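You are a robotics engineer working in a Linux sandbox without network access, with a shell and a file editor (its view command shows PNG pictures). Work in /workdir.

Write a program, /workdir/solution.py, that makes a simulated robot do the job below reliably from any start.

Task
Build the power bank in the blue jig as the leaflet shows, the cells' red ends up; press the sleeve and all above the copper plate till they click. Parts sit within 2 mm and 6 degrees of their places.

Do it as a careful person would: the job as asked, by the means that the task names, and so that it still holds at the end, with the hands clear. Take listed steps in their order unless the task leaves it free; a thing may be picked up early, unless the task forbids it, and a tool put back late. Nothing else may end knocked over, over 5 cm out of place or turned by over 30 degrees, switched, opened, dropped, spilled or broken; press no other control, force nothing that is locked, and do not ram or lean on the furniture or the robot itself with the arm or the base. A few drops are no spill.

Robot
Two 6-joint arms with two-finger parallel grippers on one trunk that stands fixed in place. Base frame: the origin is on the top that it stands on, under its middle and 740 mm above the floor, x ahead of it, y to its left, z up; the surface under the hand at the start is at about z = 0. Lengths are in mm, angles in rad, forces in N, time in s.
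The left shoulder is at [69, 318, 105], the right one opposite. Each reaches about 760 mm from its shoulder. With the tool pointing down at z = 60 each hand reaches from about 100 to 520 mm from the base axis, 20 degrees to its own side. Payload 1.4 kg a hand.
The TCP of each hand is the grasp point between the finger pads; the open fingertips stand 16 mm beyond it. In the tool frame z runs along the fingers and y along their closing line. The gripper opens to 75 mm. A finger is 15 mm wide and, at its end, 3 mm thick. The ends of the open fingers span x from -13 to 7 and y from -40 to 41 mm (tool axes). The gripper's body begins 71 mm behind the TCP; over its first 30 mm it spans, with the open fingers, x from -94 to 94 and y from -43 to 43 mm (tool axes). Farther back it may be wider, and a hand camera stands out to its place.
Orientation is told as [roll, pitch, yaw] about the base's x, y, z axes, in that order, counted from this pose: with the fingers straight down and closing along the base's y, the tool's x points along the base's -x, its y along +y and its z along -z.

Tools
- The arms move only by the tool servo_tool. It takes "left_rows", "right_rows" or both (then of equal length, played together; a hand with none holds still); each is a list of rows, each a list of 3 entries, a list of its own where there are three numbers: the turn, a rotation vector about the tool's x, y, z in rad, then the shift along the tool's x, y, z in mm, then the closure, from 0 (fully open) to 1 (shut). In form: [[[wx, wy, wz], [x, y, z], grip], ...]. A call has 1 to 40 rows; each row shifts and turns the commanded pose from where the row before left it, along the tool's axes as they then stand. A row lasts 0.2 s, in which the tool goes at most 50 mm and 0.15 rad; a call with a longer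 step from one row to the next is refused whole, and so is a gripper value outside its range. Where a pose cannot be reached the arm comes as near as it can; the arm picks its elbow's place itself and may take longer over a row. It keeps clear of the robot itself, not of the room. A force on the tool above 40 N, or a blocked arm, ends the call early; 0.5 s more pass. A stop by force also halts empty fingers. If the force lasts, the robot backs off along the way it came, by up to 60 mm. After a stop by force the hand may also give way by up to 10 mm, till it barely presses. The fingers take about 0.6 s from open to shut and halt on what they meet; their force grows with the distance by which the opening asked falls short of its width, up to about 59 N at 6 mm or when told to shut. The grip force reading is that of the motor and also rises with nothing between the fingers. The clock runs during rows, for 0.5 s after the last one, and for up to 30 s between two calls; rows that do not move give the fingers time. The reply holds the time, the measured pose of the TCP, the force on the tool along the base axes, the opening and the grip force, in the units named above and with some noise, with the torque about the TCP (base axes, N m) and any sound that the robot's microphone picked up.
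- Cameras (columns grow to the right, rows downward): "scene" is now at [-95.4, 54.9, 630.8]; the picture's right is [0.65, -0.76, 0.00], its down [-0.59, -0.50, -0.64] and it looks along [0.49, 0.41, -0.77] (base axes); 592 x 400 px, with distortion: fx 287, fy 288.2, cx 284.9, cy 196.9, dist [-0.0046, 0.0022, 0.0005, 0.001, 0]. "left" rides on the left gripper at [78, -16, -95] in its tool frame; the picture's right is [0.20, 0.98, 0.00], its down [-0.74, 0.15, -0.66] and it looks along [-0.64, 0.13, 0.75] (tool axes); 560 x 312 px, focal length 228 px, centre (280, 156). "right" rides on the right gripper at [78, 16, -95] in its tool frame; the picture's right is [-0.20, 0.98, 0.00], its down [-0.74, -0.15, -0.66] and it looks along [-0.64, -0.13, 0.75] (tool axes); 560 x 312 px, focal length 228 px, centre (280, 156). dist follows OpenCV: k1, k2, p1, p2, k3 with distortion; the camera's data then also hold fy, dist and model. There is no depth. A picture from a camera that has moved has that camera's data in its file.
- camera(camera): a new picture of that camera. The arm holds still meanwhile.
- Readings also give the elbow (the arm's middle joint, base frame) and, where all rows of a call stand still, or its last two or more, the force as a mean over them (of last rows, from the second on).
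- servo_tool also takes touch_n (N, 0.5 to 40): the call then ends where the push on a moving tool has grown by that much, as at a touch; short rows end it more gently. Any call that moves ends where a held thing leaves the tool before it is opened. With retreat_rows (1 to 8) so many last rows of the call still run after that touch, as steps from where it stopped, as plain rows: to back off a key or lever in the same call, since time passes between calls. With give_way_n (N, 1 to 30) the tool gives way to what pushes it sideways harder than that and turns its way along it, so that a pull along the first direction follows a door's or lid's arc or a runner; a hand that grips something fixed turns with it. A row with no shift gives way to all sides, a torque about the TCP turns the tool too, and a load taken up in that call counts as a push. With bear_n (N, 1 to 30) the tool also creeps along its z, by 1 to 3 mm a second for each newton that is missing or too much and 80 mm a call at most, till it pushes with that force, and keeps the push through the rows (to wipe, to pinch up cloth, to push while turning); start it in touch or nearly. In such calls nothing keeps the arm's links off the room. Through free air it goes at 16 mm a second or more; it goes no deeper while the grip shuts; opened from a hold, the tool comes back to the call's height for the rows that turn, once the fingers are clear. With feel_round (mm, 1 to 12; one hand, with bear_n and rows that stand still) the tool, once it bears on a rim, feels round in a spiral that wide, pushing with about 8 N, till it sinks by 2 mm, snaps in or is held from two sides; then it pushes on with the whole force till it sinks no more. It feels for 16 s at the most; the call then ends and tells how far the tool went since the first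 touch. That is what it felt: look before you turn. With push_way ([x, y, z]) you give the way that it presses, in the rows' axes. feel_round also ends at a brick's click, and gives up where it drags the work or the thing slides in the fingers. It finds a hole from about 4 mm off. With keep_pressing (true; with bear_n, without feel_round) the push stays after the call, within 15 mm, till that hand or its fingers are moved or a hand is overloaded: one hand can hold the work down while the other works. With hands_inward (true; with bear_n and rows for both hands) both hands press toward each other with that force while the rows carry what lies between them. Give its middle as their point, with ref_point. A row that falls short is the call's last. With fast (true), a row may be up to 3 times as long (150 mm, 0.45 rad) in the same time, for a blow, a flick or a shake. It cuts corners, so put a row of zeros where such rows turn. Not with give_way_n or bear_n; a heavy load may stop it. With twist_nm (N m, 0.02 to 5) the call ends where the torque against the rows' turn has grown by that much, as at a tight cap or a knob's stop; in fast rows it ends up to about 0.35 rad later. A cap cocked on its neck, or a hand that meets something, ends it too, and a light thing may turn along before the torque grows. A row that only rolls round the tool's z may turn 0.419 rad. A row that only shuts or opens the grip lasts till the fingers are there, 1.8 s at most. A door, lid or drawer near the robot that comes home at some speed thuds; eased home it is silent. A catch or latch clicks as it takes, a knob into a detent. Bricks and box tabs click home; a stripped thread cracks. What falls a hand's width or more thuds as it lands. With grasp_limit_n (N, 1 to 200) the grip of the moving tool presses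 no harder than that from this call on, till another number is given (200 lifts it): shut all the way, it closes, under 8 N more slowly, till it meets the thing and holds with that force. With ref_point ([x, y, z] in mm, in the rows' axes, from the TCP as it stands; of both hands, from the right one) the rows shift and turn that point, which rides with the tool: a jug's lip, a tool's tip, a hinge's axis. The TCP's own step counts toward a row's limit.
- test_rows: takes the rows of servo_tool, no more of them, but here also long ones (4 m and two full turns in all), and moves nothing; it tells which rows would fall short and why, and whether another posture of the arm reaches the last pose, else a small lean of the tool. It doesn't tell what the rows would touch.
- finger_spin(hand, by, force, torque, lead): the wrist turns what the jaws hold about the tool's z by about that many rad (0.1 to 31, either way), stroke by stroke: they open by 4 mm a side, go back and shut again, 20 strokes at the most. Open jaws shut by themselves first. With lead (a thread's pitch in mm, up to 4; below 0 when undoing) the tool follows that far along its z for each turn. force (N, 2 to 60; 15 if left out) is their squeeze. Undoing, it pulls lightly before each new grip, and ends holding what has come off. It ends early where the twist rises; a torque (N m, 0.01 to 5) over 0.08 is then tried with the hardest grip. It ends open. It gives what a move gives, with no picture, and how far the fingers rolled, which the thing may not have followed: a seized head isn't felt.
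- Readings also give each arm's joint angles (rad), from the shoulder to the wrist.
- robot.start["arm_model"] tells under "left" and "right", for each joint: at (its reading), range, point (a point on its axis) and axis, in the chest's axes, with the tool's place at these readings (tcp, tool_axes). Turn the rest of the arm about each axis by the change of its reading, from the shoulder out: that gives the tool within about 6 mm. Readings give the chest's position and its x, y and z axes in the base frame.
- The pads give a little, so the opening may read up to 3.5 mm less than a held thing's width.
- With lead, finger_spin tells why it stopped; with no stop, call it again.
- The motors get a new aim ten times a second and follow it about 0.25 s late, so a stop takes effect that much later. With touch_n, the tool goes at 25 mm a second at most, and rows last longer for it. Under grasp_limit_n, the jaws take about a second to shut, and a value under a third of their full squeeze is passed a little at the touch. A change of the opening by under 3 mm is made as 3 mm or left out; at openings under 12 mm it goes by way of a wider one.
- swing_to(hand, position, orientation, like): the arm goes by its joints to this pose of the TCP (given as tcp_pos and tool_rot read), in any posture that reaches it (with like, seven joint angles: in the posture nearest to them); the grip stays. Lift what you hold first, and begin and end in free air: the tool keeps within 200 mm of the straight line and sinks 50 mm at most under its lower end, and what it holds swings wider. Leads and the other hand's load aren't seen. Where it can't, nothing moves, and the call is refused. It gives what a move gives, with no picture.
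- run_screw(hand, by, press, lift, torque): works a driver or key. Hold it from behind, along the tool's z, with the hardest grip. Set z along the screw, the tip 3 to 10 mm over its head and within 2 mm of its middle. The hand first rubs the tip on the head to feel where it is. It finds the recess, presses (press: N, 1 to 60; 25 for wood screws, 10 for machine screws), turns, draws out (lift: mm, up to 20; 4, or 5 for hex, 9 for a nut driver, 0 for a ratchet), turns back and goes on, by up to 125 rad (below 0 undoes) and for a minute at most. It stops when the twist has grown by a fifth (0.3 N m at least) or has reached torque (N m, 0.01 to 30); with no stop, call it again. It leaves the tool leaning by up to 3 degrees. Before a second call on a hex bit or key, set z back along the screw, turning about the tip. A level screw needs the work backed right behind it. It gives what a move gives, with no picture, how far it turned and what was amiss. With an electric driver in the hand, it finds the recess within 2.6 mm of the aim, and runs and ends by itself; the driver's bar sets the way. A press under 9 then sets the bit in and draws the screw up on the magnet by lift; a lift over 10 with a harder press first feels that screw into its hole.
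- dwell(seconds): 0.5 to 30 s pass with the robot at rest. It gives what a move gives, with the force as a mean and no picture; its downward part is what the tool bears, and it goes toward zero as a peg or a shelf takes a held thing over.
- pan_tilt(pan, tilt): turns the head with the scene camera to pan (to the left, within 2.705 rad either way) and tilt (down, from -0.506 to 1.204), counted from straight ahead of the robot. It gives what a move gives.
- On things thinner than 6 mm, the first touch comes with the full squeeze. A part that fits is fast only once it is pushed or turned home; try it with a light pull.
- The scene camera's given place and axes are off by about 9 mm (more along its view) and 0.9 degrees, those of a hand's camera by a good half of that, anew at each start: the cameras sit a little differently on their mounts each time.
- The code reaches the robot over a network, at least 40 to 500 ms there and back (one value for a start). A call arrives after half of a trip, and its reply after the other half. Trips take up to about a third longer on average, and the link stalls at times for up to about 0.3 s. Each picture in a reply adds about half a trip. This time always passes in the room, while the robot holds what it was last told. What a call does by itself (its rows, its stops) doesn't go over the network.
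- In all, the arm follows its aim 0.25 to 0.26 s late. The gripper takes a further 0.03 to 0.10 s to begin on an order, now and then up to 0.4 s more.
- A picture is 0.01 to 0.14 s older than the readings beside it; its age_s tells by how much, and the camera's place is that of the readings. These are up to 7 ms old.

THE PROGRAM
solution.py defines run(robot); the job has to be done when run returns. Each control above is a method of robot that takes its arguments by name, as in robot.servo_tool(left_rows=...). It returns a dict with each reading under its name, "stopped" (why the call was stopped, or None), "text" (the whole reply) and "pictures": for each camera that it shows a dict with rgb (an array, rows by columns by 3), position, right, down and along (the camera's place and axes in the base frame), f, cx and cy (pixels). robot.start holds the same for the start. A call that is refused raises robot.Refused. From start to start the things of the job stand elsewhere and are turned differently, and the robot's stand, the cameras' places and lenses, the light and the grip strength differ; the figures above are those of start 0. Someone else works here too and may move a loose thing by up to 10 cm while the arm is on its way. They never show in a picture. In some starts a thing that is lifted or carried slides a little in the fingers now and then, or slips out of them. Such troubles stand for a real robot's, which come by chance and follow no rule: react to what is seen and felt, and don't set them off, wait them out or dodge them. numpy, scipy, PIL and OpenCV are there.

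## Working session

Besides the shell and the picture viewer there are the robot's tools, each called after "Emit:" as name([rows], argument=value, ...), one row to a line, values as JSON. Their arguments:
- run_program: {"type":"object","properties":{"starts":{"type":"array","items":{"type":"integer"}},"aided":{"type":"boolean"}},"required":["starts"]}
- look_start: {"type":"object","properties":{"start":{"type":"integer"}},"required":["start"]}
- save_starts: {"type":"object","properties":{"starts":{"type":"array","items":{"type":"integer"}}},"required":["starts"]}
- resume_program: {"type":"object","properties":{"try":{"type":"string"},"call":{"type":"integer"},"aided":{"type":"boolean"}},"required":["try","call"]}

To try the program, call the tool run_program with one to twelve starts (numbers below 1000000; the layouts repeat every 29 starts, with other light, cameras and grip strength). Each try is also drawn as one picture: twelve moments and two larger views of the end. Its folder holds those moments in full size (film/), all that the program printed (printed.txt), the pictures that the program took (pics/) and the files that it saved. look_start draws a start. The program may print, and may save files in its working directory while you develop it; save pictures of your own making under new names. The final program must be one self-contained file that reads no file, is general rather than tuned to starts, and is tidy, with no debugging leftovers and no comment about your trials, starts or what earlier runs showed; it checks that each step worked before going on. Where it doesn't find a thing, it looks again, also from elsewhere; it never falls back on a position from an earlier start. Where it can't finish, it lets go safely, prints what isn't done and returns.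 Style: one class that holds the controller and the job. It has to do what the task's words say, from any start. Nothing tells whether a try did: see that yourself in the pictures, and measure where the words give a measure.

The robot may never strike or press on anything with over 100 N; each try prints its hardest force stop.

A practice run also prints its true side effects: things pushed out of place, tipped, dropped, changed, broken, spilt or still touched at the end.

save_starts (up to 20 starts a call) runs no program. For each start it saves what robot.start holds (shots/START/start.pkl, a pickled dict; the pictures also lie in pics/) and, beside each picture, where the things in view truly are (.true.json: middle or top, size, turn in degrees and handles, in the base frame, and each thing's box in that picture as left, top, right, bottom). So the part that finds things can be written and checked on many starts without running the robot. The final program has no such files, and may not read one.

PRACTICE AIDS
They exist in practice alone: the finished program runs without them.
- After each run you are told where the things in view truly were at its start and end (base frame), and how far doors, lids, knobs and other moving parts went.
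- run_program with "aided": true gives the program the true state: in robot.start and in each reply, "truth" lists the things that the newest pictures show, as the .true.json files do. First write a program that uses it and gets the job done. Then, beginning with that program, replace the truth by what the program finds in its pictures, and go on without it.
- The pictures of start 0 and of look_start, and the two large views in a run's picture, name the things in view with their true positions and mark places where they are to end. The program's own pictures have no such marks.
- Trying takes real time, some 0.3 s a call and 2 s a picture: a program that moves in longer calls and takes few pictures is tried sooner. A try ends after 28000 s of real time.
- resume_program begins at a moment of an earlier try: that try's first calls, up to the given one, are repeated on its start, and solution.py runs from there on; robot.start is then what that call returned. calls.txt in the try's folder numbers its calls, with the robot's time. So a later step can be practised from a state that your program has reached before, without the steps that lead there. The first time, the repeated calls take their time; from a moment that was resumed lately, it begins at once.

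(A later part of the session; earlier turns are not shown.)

View /workdir/view/a.png

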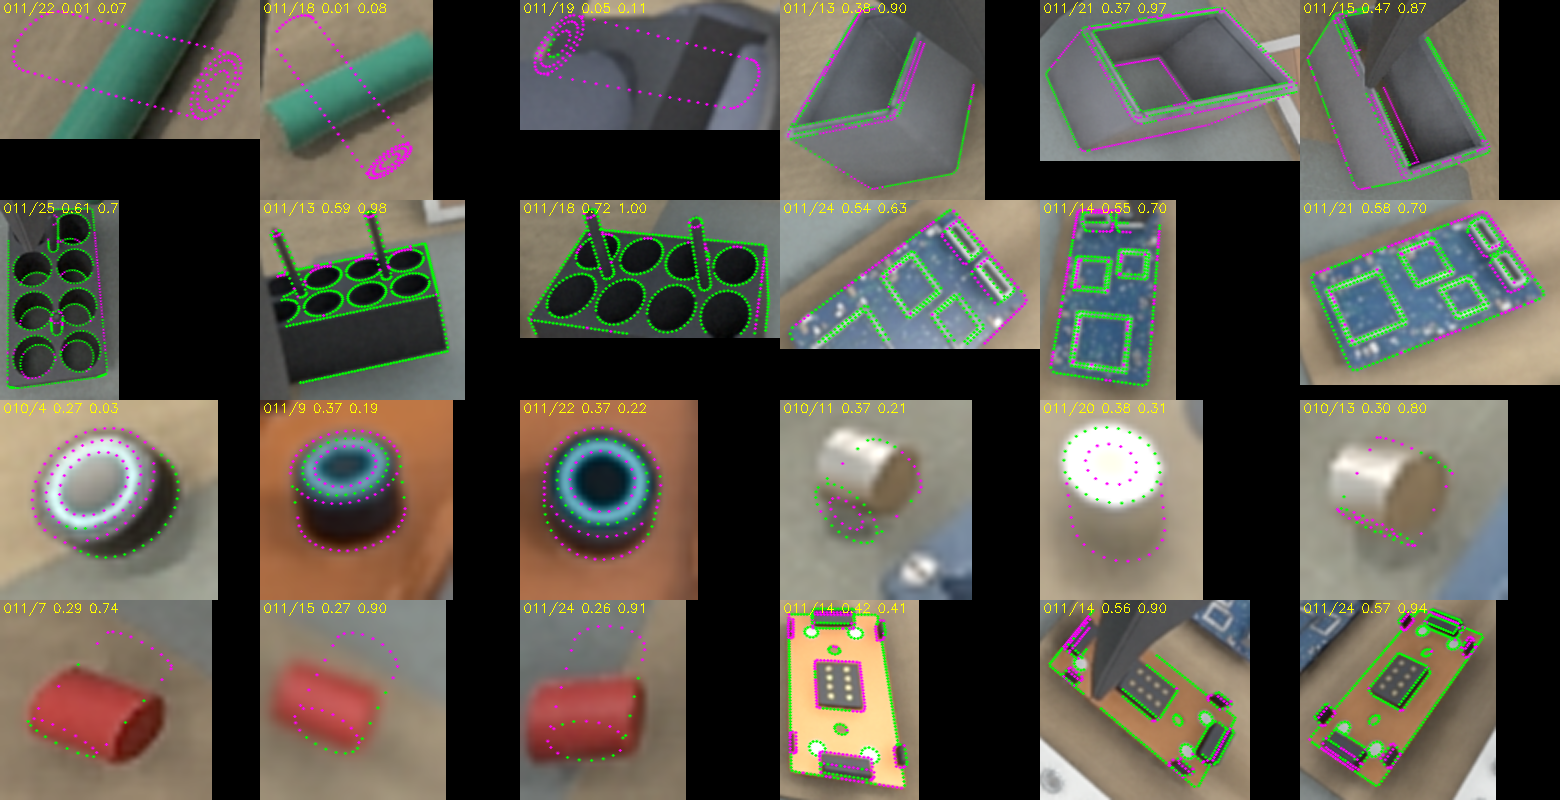

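```bash
cd /workdir && ls && wc -l src/*.py dev/*.py tools/*.py
```

```text
dev
pics
runs
shots
solution.py
src
start0
tools
view
   100 src/00_head.py
    96 src/05_shapes.py
    19 src/08_class.py
   144 src/10_arms.py
   348 src/20_vision.py
   190 src/30_motion.py
   262 src/40_survey.py
     3 src/60_job.py
     3 src/90_run.py
    84 dev/base0.py
    30 dev/exp_motion.py
    35 dev/mixin.py
    49 dev/vis.py
    49 tools/armfit.py
    71 tools/ba2.py
    14 tools/build.py
    12 tools/crop.py
   108 tools/eba.py
    27 tools/eba0.py
    29 tools/fingerfit.py
     9 tools/fingermask.py
    15 tools/gt.py
    20 tools/kin0.py
    15 tools/mont.py
    29 tools/ortho.py
    11 tools/orthoshots.py
    34 tools/replay.py
    10 tools/segs.py
    86 tools/sfm.py
    37 tools/tones.py
    17 tools/truths.py
  1956 total
```

```bash
cd /workdir && cat src/00_head.py src/05_shapes.py src/08_class.py
```

```text
"""Builds the power bank in the blue jig, as its leaflet shows.

The arms' readings are some degrees off, so the program first calibrates each arm on
pictures of the jig. From then on it finds every part by fitting a model of its edges
to the hand camera's picture, and guides part and seat together by the same means.
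Lengths are in mm, angles in rad, poses are 4 x 4 matrices in the base frame.
"""
import itertools
from types import SimpleNamespace as Record

import cv2
import numpy as np
from scipy.spatial.transform import Rotation

X, Y, Z = np.eye(3)
DOWN = np.diag([-1.0, 1.0, -1.0])
SIDE = {"left": -1, "right": 1}
JOINT_LOW = np.array([-2.583, -1.535, 0.035, -1.535, 0.035, -2.059])
JOINT_HIGH = np.array([3.019, 2.059, 3.054, 1.535, 3.106, 2.059])
LINKS = np.array([[20, 0, 0], [0, 0, 264], [-60, 0, 245], [0, 0, 74], [0, 0, 0], [44, 0, 166.35]])
# An arm's errors: six joint offsets, four joints' sag under the hand, the camera's turn and shift.
ERROR_MEAN = np.r_[np.zeros(6), np.radians([0.12, 0, 0.5, 0.25]), np.zeros(6)]
ERROR_SPREAD = np.r_[np.radians([1.5] * 6 + [0.1, 0.1, 0.15, 0.25] + [0.5] * 3), 5, 5, 5]
JOINT_PLAY = np.radians([0.11, 0.08, 0.08, 0.1, 0.1, 0.1])
PARK = np.array([0, -0.45, 1.05, 1.3, 1.57, 0])
CRUISE = 80  # above every loose thing
FRICTION = np.radians(0.2)  # by which a joint trails its command


def turn(vector):
    return cv2.Rodrigues(np.asarray(vector, float))[0]


def turn_of(matrix):
    return Rotation.from_matrix(matrix[:3, :3]).as_rotvec()


def pose(place=(0, 0, 0), axes=np.eye(3)):
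    matrix = np.eye(4)
    matrix[:3, :3], matrix[:3, 3] = axes, place
    return matrix


def flat(x, y, z=0.0, yaw=0.0):
    return pose((x, y, z), turn(Z * yaw))


def inverse(matrix):
    return pose(-matrix[:3, :3].T @ matrix[:3, 3], matrix[:3, :3].T)


def carry(matrix, points):
    return np.asarray(points) @ matrix[:3, :3].T + matrix[:3, 3]


def nudge(matrix, twist):
    """Turns a pose about its own origin by twist[:3] and shifts it by twist[3:]."""
    return pose(matrix[:3, 3] + twist[3:], turn(twist[:3]) @ matrix[:3, :3])


def gap(first, second):
    """The twist that nudges the first pose onto the second."""
    return np.r_[turn_of(second[:3, :3] @ first[:3, :3].T), second[:3, 3] - first[:3, 3]]


def yaw_of(matrix):
    return np.arctan2(matrix[1, 0], matrix[0, 0])


def wrap(angle, period=2 * np.pi):
    return (angle + period / 2) % period - period / 2


def norm(vectors):
    return np.linalg.norm(vectors, axis=-1)


def unit(vectors):
    return vectors / (norm(vectors)[..., None] + 1e-12)


def spread(tilt, yaw, across, height):
    """Covariance of a twist, from standard deviations in degrees and mm."""
    return np.diag(np.r_[np.radians([tilt, tilt, yaw]), across, across, height] ** 2)


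def block(colour, length, width, low, high, x=0.0, y=0.0, corner=0.0, kind="solid"):
    """One layer of a shape: a rounded rectangle that is solid, a hole or only a mark."""
    return Record(colour=colour, length=length, width=width, low=low, high=high, x=x, y=y,
                  corner=corner, kind=kind)


def disc(colour, diameter, low, high, x=0.0, y=0.0, kind="solid"):
    return block(colour, diameter, diameter, low, high, x, y, diameter / 2, kind)


def mirrored(x, y):
    return sorted({(a * x, b * y) for a in (-1, 1) for b in (-1, 1)})


# Colours as ranges of log(red / green), log(blue / green) and log brightness against the table.
COLOURS = {
    "blue": ((-0.75, -0.13), (0.10, 0.60), (-1.5, 0.7)),
    "orange": ((0.42, 1.30), (-1.30, -0.33), (-1.5, 0.6)),
    "copper": ((0.36, 1.00), (-0.90, -0.28), (-1.2, 0.6)),
    "green": ((-1.80, -0.22), (-0.65, -0.08), (-1.6, 0.5)),
    "red": ((0.55, 1.80), (-0.25, 0.25), (-1.3, 0.5)),
    "cyan": ((-1.20, -0.25), (-0.02, 0.30), (-0.6, 1.0)),
    "black": ((-0.15, 0.22), (-0.22, 0.20), (-3.0, -0.55)),
    "grey": ((-0.03, 0.12), (-0.04, 0.14), (-1.4, 0.6)),
    "white": ((-0.08, 0.15), (-0.18, 0.08), (0.25, 1.5)),
    "steel": ((-0.12, 0.20), (-0.22, 0.12), (-0.8, 1.5)),
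    "yellow": ((-0.05, 0.35), (-1.20, -0.25), (-0.6, 1.5)),
    "wood": ((0.10, 0.32), (-0.48, -0.18), (-1.0, 0.6)),
    "paper": ((-0.03, 0.14), (-0.18, 0.02), (0.10, 1.5)),
    "glint": ((-0.30, 0.20), (-0.60, 0.25), (0.22, 3.0)),
    "finger": ((-0.20, 0.35), (-0.30, 0.20), (-3.0, -0.40)),
}
COLOUR_TABLE = np.array(list(COLOURS.values()))
GRID = 4  # cells of a height map to the mm
SPACING = 1.6  # between the samples of an edge
FAIR, SURE = 0.27, 0.35  # the quality of a fit that tells nothing; the proof that settles a thing
LEAFLET_LEAN = 0.52
EDGE = 0.07  # the contrast at which an edge counts by half

# A finger's sections from the tip up: z, front x, back x, inner and outer y from the pad's plane.
FINGER = np.array([[16, 7, -4.9, 0, 2.8], [-10.5, 6.9, -28.2, 0.7, 7.6], [-42, 7, -57.3, 3, 20.6],
                   [-60, 7.5, -90, 3.5, 24], [-71, 8, -94, 3.5, 24]])
# Balls that cover the rest of the hand: centre in the tool frame and radius.
PALM = np.array([(x, y, -88, 20) for x in (-74, -42, -10) for y in (-42, -14, 14, 42)]
                + [(78, -14, -95, 19), (78, 14, -95, 19), (40, 0, -110, 22), (0, 0, -120, 25),
                   (-44, 0, -125, 40), (-44, 0, -166, 42)])

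# Each shape stands on z = 0 with its length along x.
SHAPES = {
    "jig": [block("blue", 134.5, 78.0, 0, 10.5, corner=5.0)]
    + [block("blue", 16.0, 4.4, 10.5, 13.5, x, y) for x, y in mirrored(47.1, 31.2)]
    + [block("blue", 4.4, 16.0, 10.5, 13.5, x, y) for x, y in mirrored(53.1, 25.1)]
    + [disc("steel", 5.4, 11.7, 11.7, x, y, "mark") for x, y in mirrored(62.2, 33.2)],
    "bottom cap": [block("orange", 100, 56, 0, 6.0, corner=3.8),
                   block("orange", 90.0, 46.0, 1.8, 6.0, kind="hole")]
    + [block("orange", 2.2, 47.0, 6.0, 10.2, x, y) for x, y in mirrored(46.1, 0)]
    + [block("orange", 28.0, 2.2, 6.0, 10.2, x, y) for x, y in mirrored(31.0, 24.1)],
    "spring plate": [block("white", 89.0, 45.0, 0, 1.0, corner=2)]
    + [disc("steel", 11.0, 1.5, 1.5, x, y, "mark") for x, y in mirrored(10.8, 10.8) + mirrored(32.4, 10.8)],
    "cell frame": [block("black", 89.0, 45.3, 0, 38.0, corner=1.3)]
    + [disc("black", 19.1, 0, 38.0, x, y, "hole") for x, y in mirrored(10.8, 10.8) + mirrored(32.4, 10.8)]
    + [disc("black", 4.8, 38.0, 73, x, y) for x, y in mirrored(21.6, 0)],
    "cell": [disc("green", 17.8, 0, 65), disc("red", 13.7, 65, 65, kind="mark"),
             disc("steel", 8.0, 65, 65, kind="mark")],
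    "sleeve": [block("grey", 100, 56, 0, 62.0, corner=3.9), block("grey", 94.4, 50.4, 62.0, 65.0),
               block("grey", 90.5, 46.5, 0, 65.0, kind="hole")],
    "copper plate": [block("copper", 88.7, 44.7, 0, 1.3, corner=1), block("black", 24.0, 19.9, 1.3, 7.0)]
    + [disc("copper", 5.5, 0, 1.3, x, y, "hole") for x, y in mirrored(21.6, 0)]
    + [disc("steel", 6.9, 1.3, 1.3, x, y, "mark") for x, y in mirrored(32.4, 10.8)]
    + [block("black", 5.4, 20.0, 1.3, 7.0, x, y) for x, y in mirrored(37.8, 0)]
    + [block("black", 2.3, 20.0, 1.3, 9.0, x, y) for x, y in mirrored(42.0, 0)]
    + [block("black", 8.0, 2.3, 1.3, 9.0, x, y) for x, y in mirrored(32.1, 21.5)],
    "board": [block("blue", 80, 40, 0, 1.6, corner=2)]
    + [block("steel", size + wall, size + wall, 1.6, 4.0, x, y, kind=kind)
       for size, x, y in ((21.3, -25.1, 0), (14.3, 5.1, 8.1), (11.3, 11.1, -10.0))
       for wall, kind in ((1.7, "solid"), (0, "hole"))]
    + [block("steel", 5.3, 12.8, 1.6, 10.0, 30.7, y) for y in (-8.0, 8.0)],
    "top cap": [block("orange", 100, 56, 0, 25.0, corner=3.8),
                disc("orange", 22.0, 23, 25.0, -25.1, 0, "hole"),
                disc("orange", 14.9, 23, 25.0, 5.1, 8.2, "hole"),
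                disc("orange", 11.9, 23, 25.0, 11.1, -9.9, "hole"),
                block("orange", 8.1, 31.2, 23, 25.0, 30.8, 0, kind="hole")],
    "port cover": [block("black", 13.0, 35.0, 5.5, 8.0, corner=3.0), block("black", 7.4, 30.4, 0, 5.5)],
    "indicator": [disc("black", 20.0, 0, 12.0), disc("cyan", 15.6, 12.0, 12.0, kind="mark"),
                  disc("black", 11.2, 12.0, 12.0, kind="mark")],
    "torch": [disc("steel", 13.0, 0, 12.0), disc("yellow", 7.0, 12.0, 12.0, kind="mark")],
    "button": [disc("red", 10.0, 0, 14.0)],
    "rack": [block("wood", 182.0, 90.0, 0, 20.0, corner=3)]
    + [disc("wood", 20.1, 2, 20.0, x, y, "hole") for x, y in mirrored(22.0, 21.9) + mirrored(66.0, 21.9)],
    "tray": [block("wood", 160.0, 220.0, 0, 8.0, corner=3)],
}

# The parts in the order of the leaflet.
#   turns: in how many ways round it fits (0: any); level: the height at which it is kept;
#   cues: colour, height and size of the patches that give it away.
PARTS = {
    "bottom cap": Record(turns=2, level=0, cues=[("orange", 4, 75)]),
    "spring plate": Record(turns=2, level=16, cues=[("white", 1, 62)]),
    "cell frame": Record(turns=2, level=0, cues=[("black", 25, 80)]),
    "cell": Record(turns=0, level=0, cues=[("red", 65, 9), ("green", 32, 30)]),
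    "sleeve": Record(turns=2, level=0, cues=[("grey", 35, 85)]),
    "copper plate": Record(turns=2, level=16, cues=[("copper", 1, 50)]),
    "board": Record(turns=1, level=16, cues=[("blue", 2, 45)]),
    "button": Record(turns=0, level=0, cues=[("red", 7, 12)]),
    "torch": Record(turns=0, level=0, cues=[("glint", 12, 10)]),
    "indicator": Record(turns=0, level=0, cues=[("cyan", 12, 9), ("black", 7, 18)]),
    "top cap": Record(turns=1, level=0, cues=[("orange", 18, 80)]),
    "port cover": Record(turns=2, level=16, cues=[("black", 7, 22)]),
}
CELLS = 8
class PowerBank:
    """The controller of both arms and the job that they do."""

    def __init__(self, robot):
        self.robot = robot
        self.chance = np.random.default_rng(0)
        self.models = {name: self.model_of(layers) for name, layers in SHAPES.items()}
        self.skin = self.finger_points()
        self.arms = {name: Record(name=name, base=np.array([60.0, -300 * side, 0]), errors=ERROR_MEAN.copy(),
                                  slot=8 + 8 * side, sag=np.zeros(6), slack=np.zeros(6),
                                  grip=0.0, held=None, last=None, studied=False)
                     for name, side in SIDE.items()}
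        self.casts, self.sightings, self.things, self.walls = {}, [], [], []
        self.count, self.jig, self.doubt = 0, None, np.diag(np.tile(ERROR_SPREAD, 2) ** 2)
        self.read(robot.start)
        for name, arm in self.arms.items():
            arm.goal, arm.trust = arm.joints, 1.0
            arm.mount = inverse(arm.told) @ self.view_of(name, robot.start["pictures"][name]).told
```

```bash
cd /workdir && cat src/10_arms.py src/30_motion.py
```

```text
    # ------------------------------------------------------------------ arms

    @staticmethod
    def chain(arm, joints):
        """Where an arm's joints are, their axes, and the pose of its tool."""
        side = SIDE[arm.name]
        place, axes, points, ways = np.array([60.0, -300 * side, 105]), np.eye(3), [], []
        for angle, axis, link in zip(joints - (0, 0, 0, 0, np.pi / 2, 0),
                                     (side * Z, Y, Y, Y, side * X, side * Z), LINKS):
            points.append(place)
            ways.append(axes @ axis)
            axes = axes @ turn(axis * angle)
            place = place + axes @ link
        return np.array(points), np.array(ways), pose(place, axes)

    @staticmethod
    def joints_for(arm, tool):
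        """The joint angles that put an ideal arm's tool at a pose; None if it is too far."""
        side = SIDE[arm.name]
        wrist = tool[:3, 3] - tool[:3, :3] @ LINKS[5] - (60, -300 * side, 105)
        heading = np.arctan2(wrist[1], wrist[0])
        axes = turn(-Z * heading) @ tool[:3, :3]
        pitch = np.arctan2(axes[0, 2], axes[2, 2]) % (2 * np.pi)
        out, up = norm(wrist[:2]) - 20 - 74 * np.sin(pitch), wrist[2] - 74 * np.cos(pitch)
        upper, fore = norm(LINKS[1:3])
        cosine = (out ** 2 + up ** 2 - upper ** 2 - fore ** 2) / (2 * upper * fore)
        if abs(cosine) > 1:
            return None
        bend = np.arccos(cosine)
        shoulder = np.arctan2(out, up) - np.arctan2(fore * np.sin(bend), upper + fore * cosine)
        elbow = bend + np.arctan2(60, 245)
        return np.array([side * heading, shoulder, elbow, pitch - shoulder - elbow,
                         np.pi / 2 - side * np.arcsin(axes[1, 2]), side * np.arctan2(axes[1, 0], axes[1, 1])])

    def loads(self, arm, joints):
        """The levers, in dm, with which the hand's weight pulls on the second to fifth joint."""
        points, ways, tool = self.chain(arm, joints)
        return (np.cross(carry(tool, (-19, 0, -100)) - points, -Z) * ways).sum(1)[1:5] / 100

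    def errors_at(self, arm, joints):
        return arm.errors[:6] + np.r_[0, arm.errors[6:10] * self.loads(arm, joints), 0]

    def tool_at(self, arm, joints):
        """The true pose of the tool at these readings."""
        return self.chain(arm, joints + self.errors_at(arm, joints))[2]

    def reach(self, arm, tool, margin=0.05):
        """The readings at which the tool truly has this pose; None beyond the joints' range."""
        true = self.joints_for(arm, tool)
        if true is None or (true < JOINT_LOW).any() or (true > JOINT_HIGH).any():
            return None
        joints = true - self.errors_at(arm, true - arm.errors[:6])
        return joints if min((joints - JOINT_LOW).min(), (JOINT_HIGH - joints).min()) > margin else None

    @staticmethod
    def mount_of(arm):
        return nudge(arm.mount, arm.errors[10:])

    def place_view(self, view):
        """Gives a hand camera's view its pose by what is now known of the arm's errors."""
        arm = self.arms[view.camera]
        view.tool = self.tool_at(arm, view.joints)
        view.pose = view.tool @ self.mount_of(arm)

    def levers(self, arm, joints, origin):
        """The twist about an origin that each of the arm's errors gives to what its camera sees."""
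        points, ways, tool = self.chain(arm, joints + self.errors_at(arm, joints))
        by_joint = np.c_[ways, np.cross(ways, origin - points)]
        axes, eye = tool[:3, :3].T, carry(tool, self.mount_of(arm)[:3, 3])
        return np.vstack([by_joint, by_joint[1:5] * self.loads(arm, joints)[:, None],
                          np.c_[axes, np.cross(axes, origin - eye)], np.c_[np.zeros((3, 3)), axes]]).T

    def play_in(self, arm, joints, origin):
        """The covariance of what no calibration explains, as a twist about an origin."""
        levers = self.levers(arm, joints, origin)[:, :6] * JOINT_PLAY
        return levers @ levers.T + spread(0.1, 0.1, 0.3, 0.3)

    def doubt_in(self, view, thing):
        """The covariance of the twist from where a view should show a thing to where it does."""
        arm, origin = self.arms[view.camera], thing.pose[:3, 3]
        slopes, columns = self.levers(arm, view.joints, origin), arm.slot + np.arange(16)
        if thing.slot:
            slopes, columns = np.c_[slopes, -np.eye(6)[:, 2:]], np.r_[columns, thing.slot + np.arange(4)]
        own = spread(thing.wobble, 0.3, 0.3, 0.1) if thing.slot else spread(thing.wobble, 5, 10, thing.loft)
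        return slopes @ self.doubt[np.ix_(columns, columns)] @ slopes.T + self.play_in(arm, view.joints, origin) + own

    def note(self, view, thing, found):
        """Keeps a fit of a thing at rest, or with None of the fingers, for the calibration."""
        doubt = np.linalg.inv(found.weight + np.linalg.inv(spread(30, 100, 100, 100)))
        doubt += spread(max(thing.wobble, 0.2), 0.2, 0.2, 0.2) if thing else spread(0.3, 0.3, 0.3, 0.5)
        if not view.seen:
            self.sightings.append(Record(arm=self.arms[view.camera], joints=view.joints, seen=view.seen))
        view.seen.append(Record(thing=thing, local=inverse(view.pose) @ found.pose, weight=np.linalg.inv(doubt),
                                trust=1.0))

    def equations(self, sighting):
        """One picture's share of the normal equations, with the arm's play in it taken out."""
        arm = sighting.arm
        tool = self.tool_at(arm, sighting.joints)
        camera, levers = tool @ self.mount_of(arm), self.levers(arm, sighting.joints, tool[:3, 3])
        count = len(sighting.seen)
        slopes, misses = np.zeros((count, 6, 22 + 4 * count)), np.zeros((count, 6))
        columns = list(arm.slot + np.arange(16))
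        for index, seen in enumerate(sighting.seen):
            place, shift = camera @ seen.local, np.eye(6)
            shift[3:, :3] = np.cross(place[:3, 3] - tool[:3, 3], np.eye(3))
            if seen.thing:
                slopes[index, :, :22] = np.c_[shift, shift @ levers]
                slopes[index, 2:, 22 + 4 * index:][:, :4] = -np.eye(4)
            else:
                slopes[index, :, 16:22] = shift @ levers[:, 10:]
            misses[index] = gap(place, seen.thing.pose if seen.thing else tool)
            columns += list((seen.thing.slot if seen.thing else 0) + np.arange(4))
        weights = np.array([seen.weight for seen in sighting.seen])
        weighed = slopes.transpose(0, 2, 1) @ weights * np.array([seen.trust for seen in sighting.seen])[:, None, None]
        normal, pull = (weighed @ slopes).sum(0), (weighed @ misses[..., None]).sum(0)[:, 0]
        play = np.linalg.inv(normal[:6, :6] + np.linalg.inv(self.play_in(arm, sighting.joints, tool[:3, 3])))
        for seen, rest, weight in zip(sighting.seen, misses - slopes[..., :6] @ play @ pull[:6], weights):
            seen.misfit = rest @ weight @ rest
        return (np.array(columns), normal[6:, 6:] - normal[6:, :6] @ play @ normal[:6, 6:],
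                pull[6:] - normal[6:, :6] @ play @ pull[:6])

    def calibrate(self, rounds=2):
        """Finds the arms' errors and the things' places that best explain all sightings."""
        all_seen = [seen for sighting in self.sightings for seen in sighting.seen]
        things = list({seen.thing.number: seen.thing for seen in all_seen if seen.thing}.values())
        for index, thing in enumerate(things):
            thing.slot = 32 + 4 * index
        prior = np.r_[ERROR_SPREAD, ERROR_SPREAD, np.ravel([(1, 100, 100, thing.loft) for thing in things])] ** -2.0
        for number in range(rounds):
            normal = np.diag(prior)
            pull = prior * np.r_[np.ravel([ERROR_MEAN - arm.errors for arm in self.arms.values()]),
                                 np.ravel([(0, 0, 0, thing.level - thing.pose[2, 3]) for thing in things])]
            for columns, own_normal, own_pull in map(self.equations, self.sightings):
                np.add.at(normal, np.ix_(columns, columns), own_normal)
                np.add.at(pull, columns, own_pull)
            self.doubt = np.linalg.inv(normal)
            step = self.doubt @ pull
            for arm in self.arms.values():
                arm.errors = arm.errors + step[arm.slot:][:16]
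            for thing in things:
                thing.pose = nudge(thing.pose, np.r_[0, 0, step[thing.slot:][:4]])
            for seen in all_seen if number else []:
                seen.trust = 1 / (1 + seen.misfit / 15)
    # ------------------------------------------------------------------ room

    @staticmethod
    def boxes_of(layers):
        """A shape as boxes: pose, half sizes, corner radius. A wide hollow leaves four walls."""
        hollow = [k for k in layers if k.kind == "hole" and k.length > 60 and k.low > 0]
        solids = [k for k in layers if k.kind == "solid"]
        for hole in hollow:
            body = solids.pop(0)
            end, side = (body.length - hole.length) / 2, (body.width - hole.width) / 2
            solids += [block("", end, body.width, 0, body.high, x) for x, _ in mirrored((body.length - end) / 2, 0)]
            solids += [block("", body.length, side, 0, body.high, 0, y) for _, y in mirrored(0, (body.width - side) / 2)]
        return [(pose((k.x, k.y, (k.low + k.high) / 2)), np.array([k.length, k.width, k.high - k.low]) / 2, k.corner)
                for k in solids]

    @staticmethod
    def rod(start, end, radius):
        along = unit(end - start)
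        across = unit(np.cross(along, (0.1, 0.9, 0.4)))
        place = pose((start + end) / 2, np.c_[across, np.cross(along, across), along])
        return place, np.array([radius, radius, norm(end - start) / 2 + radius]), radius

    def body_of(self, arm):
        """Boxes round an arm as it stands."""
        points, _, tool = self.chain(arm, arm.joints + self.errors_at(arm, arm.joints))
        return [self.rod(points[k], points[k + 1], 48) for k in (1, 2, 3)] + [
            (tool @ pose((-20, 0, -135)), np.array([75, 75, 75]), 20),
            (tool @ pose((75, 0, -100)), np.array([25, 35, 25]), 0),
            (tool @ pose((-25, 0, -25)), np.array([35, 55, 42]), 0)]

    def fixtures(self, arm):
        """Boxes for the mast, the arms' feet, the other arm, the wall and the leaflets."""
        boxes = [(pose((0, 0, 350)), (35, 35, 350), 35), (pose((0, 0, 8)), (55, 55, 14), 55)] + self.walls
        for other in self.arms.values():
            boxes += [(pose(other.base + Z * 80), (50, 50, 80), 30), (pose(other.base), (40, 105, 8), 0)]
            boxes += [] if other is arm else self.body_of(other)
        return boxes

    @staticmethod
    def boxes(boxes):
        places, halves, corners = (np.array(column, float) for column in zip(*boxes))
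        return Record(backs=np.linalg.inv(places), halves=halves, corners=corners)

    def obstacles(self, arm, skip=()):
        """All that an arm has to keep off, but for the table, as arrays for `distances`."""
        return self.boxes(self.fixtures(arm) + [(thing.pose @ place, half, corner) for thing in self.things if thing not in skip
                                                for place, half, corner in self.models[thing.name].boxes])

    @staticmethod
    def distances(boxes, balls):
        """How near the balls (rows of centre and radius) come to each box that is in their range."""
        def measure(chosen, points):
            backs, corners = boxes.backs[chosen], boxes.corners[chosen, None]
            beyond = np.abs(points @ backs[:, :3, :3].transpose(0, 2, 1) + backs[:, None, :3, 3]) - boxes.halves[chosen, None]
            long, wide, high = beyond[..., 0] + corners, beyond[..., 1] + corners, beyond[..., 2]
            side = np.hypot(np.maximum(long, 0), np.maximum(wide, 0)) + np.minimum(np.maximum(long, wide), 0) - corners
            return np.hypot(np.maximum(side, 0), np.maximum(high, 0)) + np.minimum(np.maximum(side, high), 0)

        rough = measure(slice(None), balls[::12, :3]) - balls[::12, 3]
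        near = rough.min(1) < 70
        return np.r_[(measure(near, balls[:, :3]) - balls[:, 3]).min(1, initial=99), 99]

    @staticmethod
    def finger_points():
        """Points on one finger's skin, densest at the tip."""
        points = []
        for level in (16, 13, 9, 5, 0, -5, -11, -18, -26, -34, -42, -51, -60, -69):
            front, back, inner, outer = (np.interp(-level, -FINGER[:, 0], FINGER[:, k]) for k in range(1, 5))
            count = int((front - back) / (3.5 + (16 - level) / 7)) + 2
            points += [(x, y, level) for x in np.linspace(front, back, count) for y in (inner, outer)]
        return np.array(points)

    def balls_of(self, arm, joints, opening, load=None):
        """Balls that cover the forearm, the hand and its load, which is a name and a pose in the tool."""
        points, _, tool = self.chain(arm, joints + self.errors_at(arm, joints))
        finger = self.skin + Y * opening / 2
        local = [finger, finger * (1, -1, 1)] + ([carry(load[1], self.models[load[0]].skin)] if load else [])
        fine = carry(tool, np.vstack(local))
        links = np.linspace(points[2], points[3], 6)
        axis = unit(np.cross(np.cross(points[3] - points[2], points[4] - points[3]), points[4] - points[3]))
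        return np.vstack([np.c_[links, np.full(6, 45)], np.c_[points[4] + np.outer((-1, 0, 1), axis) * 45, [38] * 3],
                          np.c_[carry(tool, PALM[:, :3]), PALM[:, 3]], np.c_[fine, np.zeros(len(fine))]])

    def room(self, arm, joints, boxes, floor=0.0):
        """The clearance of an arm, with its fingers and load as they are, at other readings."""
        balls = self.balls_of(arm, joints, arm.opening, arm.held)
        return min(self.distances(boxes, balls).min(), (balls[:, 2] - balls[:, 3]).min() - floor)

    def slop(self, arm):
        """How far the fingertips may be from where the calibration puts them."""
        levers = self.levers(arm, arm.joints, self.tool_at(arm, arm.joints)[:3, 3])[3:, :10]
        return 2 * np.trace(levers @ self.doubt[arm.slot:, arm.slot:][:10, :10] @ levers.T) ** 0.5

    def climb(self, arm, joints, height):
        """Readings that raise the hand till all of it is above a height, leaning it out where it must."""
        path, tool = [joints], self.tool_at(arm, joints)
        outward = unit((tool[:3, 3] - arm.base) * (1, 1, 0))
        lean = np.r_[np.cross(outward, Z) * 0.04, -1.5 * outward]
        while True:
            balls = self.balls_of(arm, path[-1], arm.opening, arm.held)
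            missing = height - (balls[:, 2] - balls[:, 3]).min()
            if missing < 1:
                return path
            tool = nudge(tool, np.r_[0, 0, 0, 0, 0, min(missing, 12)])
            leaned = (nudge(tool, lean * k) for k in range(8))
            tool = next((place for place in leaned if self.reach(arm, place, 0.01) is not None), None)
            if tool is None or len(path) > 25:
                return None
            path.append(self.reach(arm, tool, 0.01))

    @staticmethod
    def line(start, end):
        """Readings evenly spaced from one posture to another, the first left out."""
        count = int(np.abs((end - start) * (1, 1, 0.8, 0.6, 0.5, 0.5)).max() / 0.015) + 1
        return list(np.linspace(start, end, count + 1)[1:])

    def thin(self, arm, path, step):
        """As few readings of a path as keep each row under a step; the first is left out."""
        tools = [self.chain(arm, joints)[2] for joints in path]
        kept, last = [], tools[0]
        for joints, tool, following in zip(path[1:], tools[1:], tools[2:]):
            twist = gap(last, following)
            if max(norm(twist[:3]) * 320, norm(twist[3:])) > step:
                kept, last = kept + [joints], tool
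        return kept + path[1:][-1:]

    def route(self, arm, goal):
        """A free path to a posture: up, across above all loose things and down. None if there is none."""
        boxes, slop = self.obstacles(arm), min(self.slop(arm), 30)

        def free(path, margin, floor=-50.0):
            return all(self.room(arm, joints, boxes, floor) > margin for joints in path)

        for height in CRUISE + slop + np.array([12, 45, 80]):
            ends = [self.climb(arm, joints, height) for joints in (arm.joints, goal)]
            if None in ends or not all(free(end[1:], min(self.room(arm, end[0], boxes), 5) - 2) for end in ends):
                continue
            start, end = ends[0][-1], ends[1][-1]
            margin = min(6 + slop, *(self.room(arm, joints, boxes, CRUISE) - 1 for joints in (start, end)))
            for attempt in range(25):
                via = (start + end) / 2 + attempt ** 0.5 * self.chance.normal(0, 0.07, 6) * (1, 1, 1, 1, 1, 2)
                via = np.clip(via, JOINT_LOW + 0.03, JOINT_HIGH - 0.03)
                across = self.line(start, via) + self.line(via, end)
                if free(across[::-2], margin, CRUISE):
                    up, down = self.thin(arm, ends[0], 26), self.thin(arm, ends[1][::-1], 26)
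                    return up + up[-1:] + self.thin(arm, [start] + across, 42) + [end][:len(down)] + down
        return None

    # ------------------------------------------------------------------ motion

    def read(self, reply):
        for name, arm in self.arms.items():
            axes = Rotation.from_euler("xyz", reply[f"{name}_tool_rot"]).as_matrix() @ DOWN
            arm.told = pose(reply[f"{name}_tcp_pos"], axes)
            arm.joints, arm.opening = self.joints_for(arm, arm.told), reply[f"{name}_opening"]

    def servo(self, arm, rows, **options):
        rows = [[[float(k) for k in row[:3]], [float(k) for k in row[3:]], float(arm.grip)] for row in rows]
        reply = self.robot.servo_tool(**{f"{arm.name}_rows": rows}, **options)
        self.read(reply)
        if reply["stopped"] or "bear_n" in options:
            arm.goal, arm.slack, arm.trust = arm.joints, np.zeros(6), 1.0
        return reply

    def follow(self, arm, path, learn=True, **options):
        """Plays a path of readings, with commands that lead them by the joints' friction and sag.

        Returns whether it ran to its end."""
        rows, before = [], self.chain(arm, arm.goal + arm.slack + arm.sag)[2]
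        lag = arm.trust * (arm.goal - arm.joints) * learn
        arm.sag, arm.trust = arm.sag + lag, 0.6
        for joints in path:
            arm.slack = np.clip(arm.slack + 2 * (joints - arm.goal), -FRICTION, FRICTION)
            arm.goal = joints
            twist = gap(before, self.chain(arm, joints + arm.slack + arm.sag)[2])
            count = int(max(norm(twist[:3]) / 0.148, norm(twist[3:]) / 49)) + 1
            for _ in range(count):
                rows.append((twist.reshape(2, 3) @ before[:3, :3]).ravel() / count)
                before = nudge(before, twist / count)
        return not any(self.servo(arm, rows[first:first + 40], **options)["stopped"] for first in range(0, len(rows), 40))

    def travel(self, arm, goal):
        """Takes the arm to a posture by a free path; False if there is none or it is stopped."""
        path = self.route(arm, goal)
        return path is not None and self.follow(arm, path)

    def park(self, arm):
        if np.abs(arm.joints - PARK).max() > 0.05 and not (arm.studied and self.travel(arm, PARK)):
            self.follow(arm, self.thin(arm, [arm.joints] + self.line(arm.joints, PARK), 42))
```

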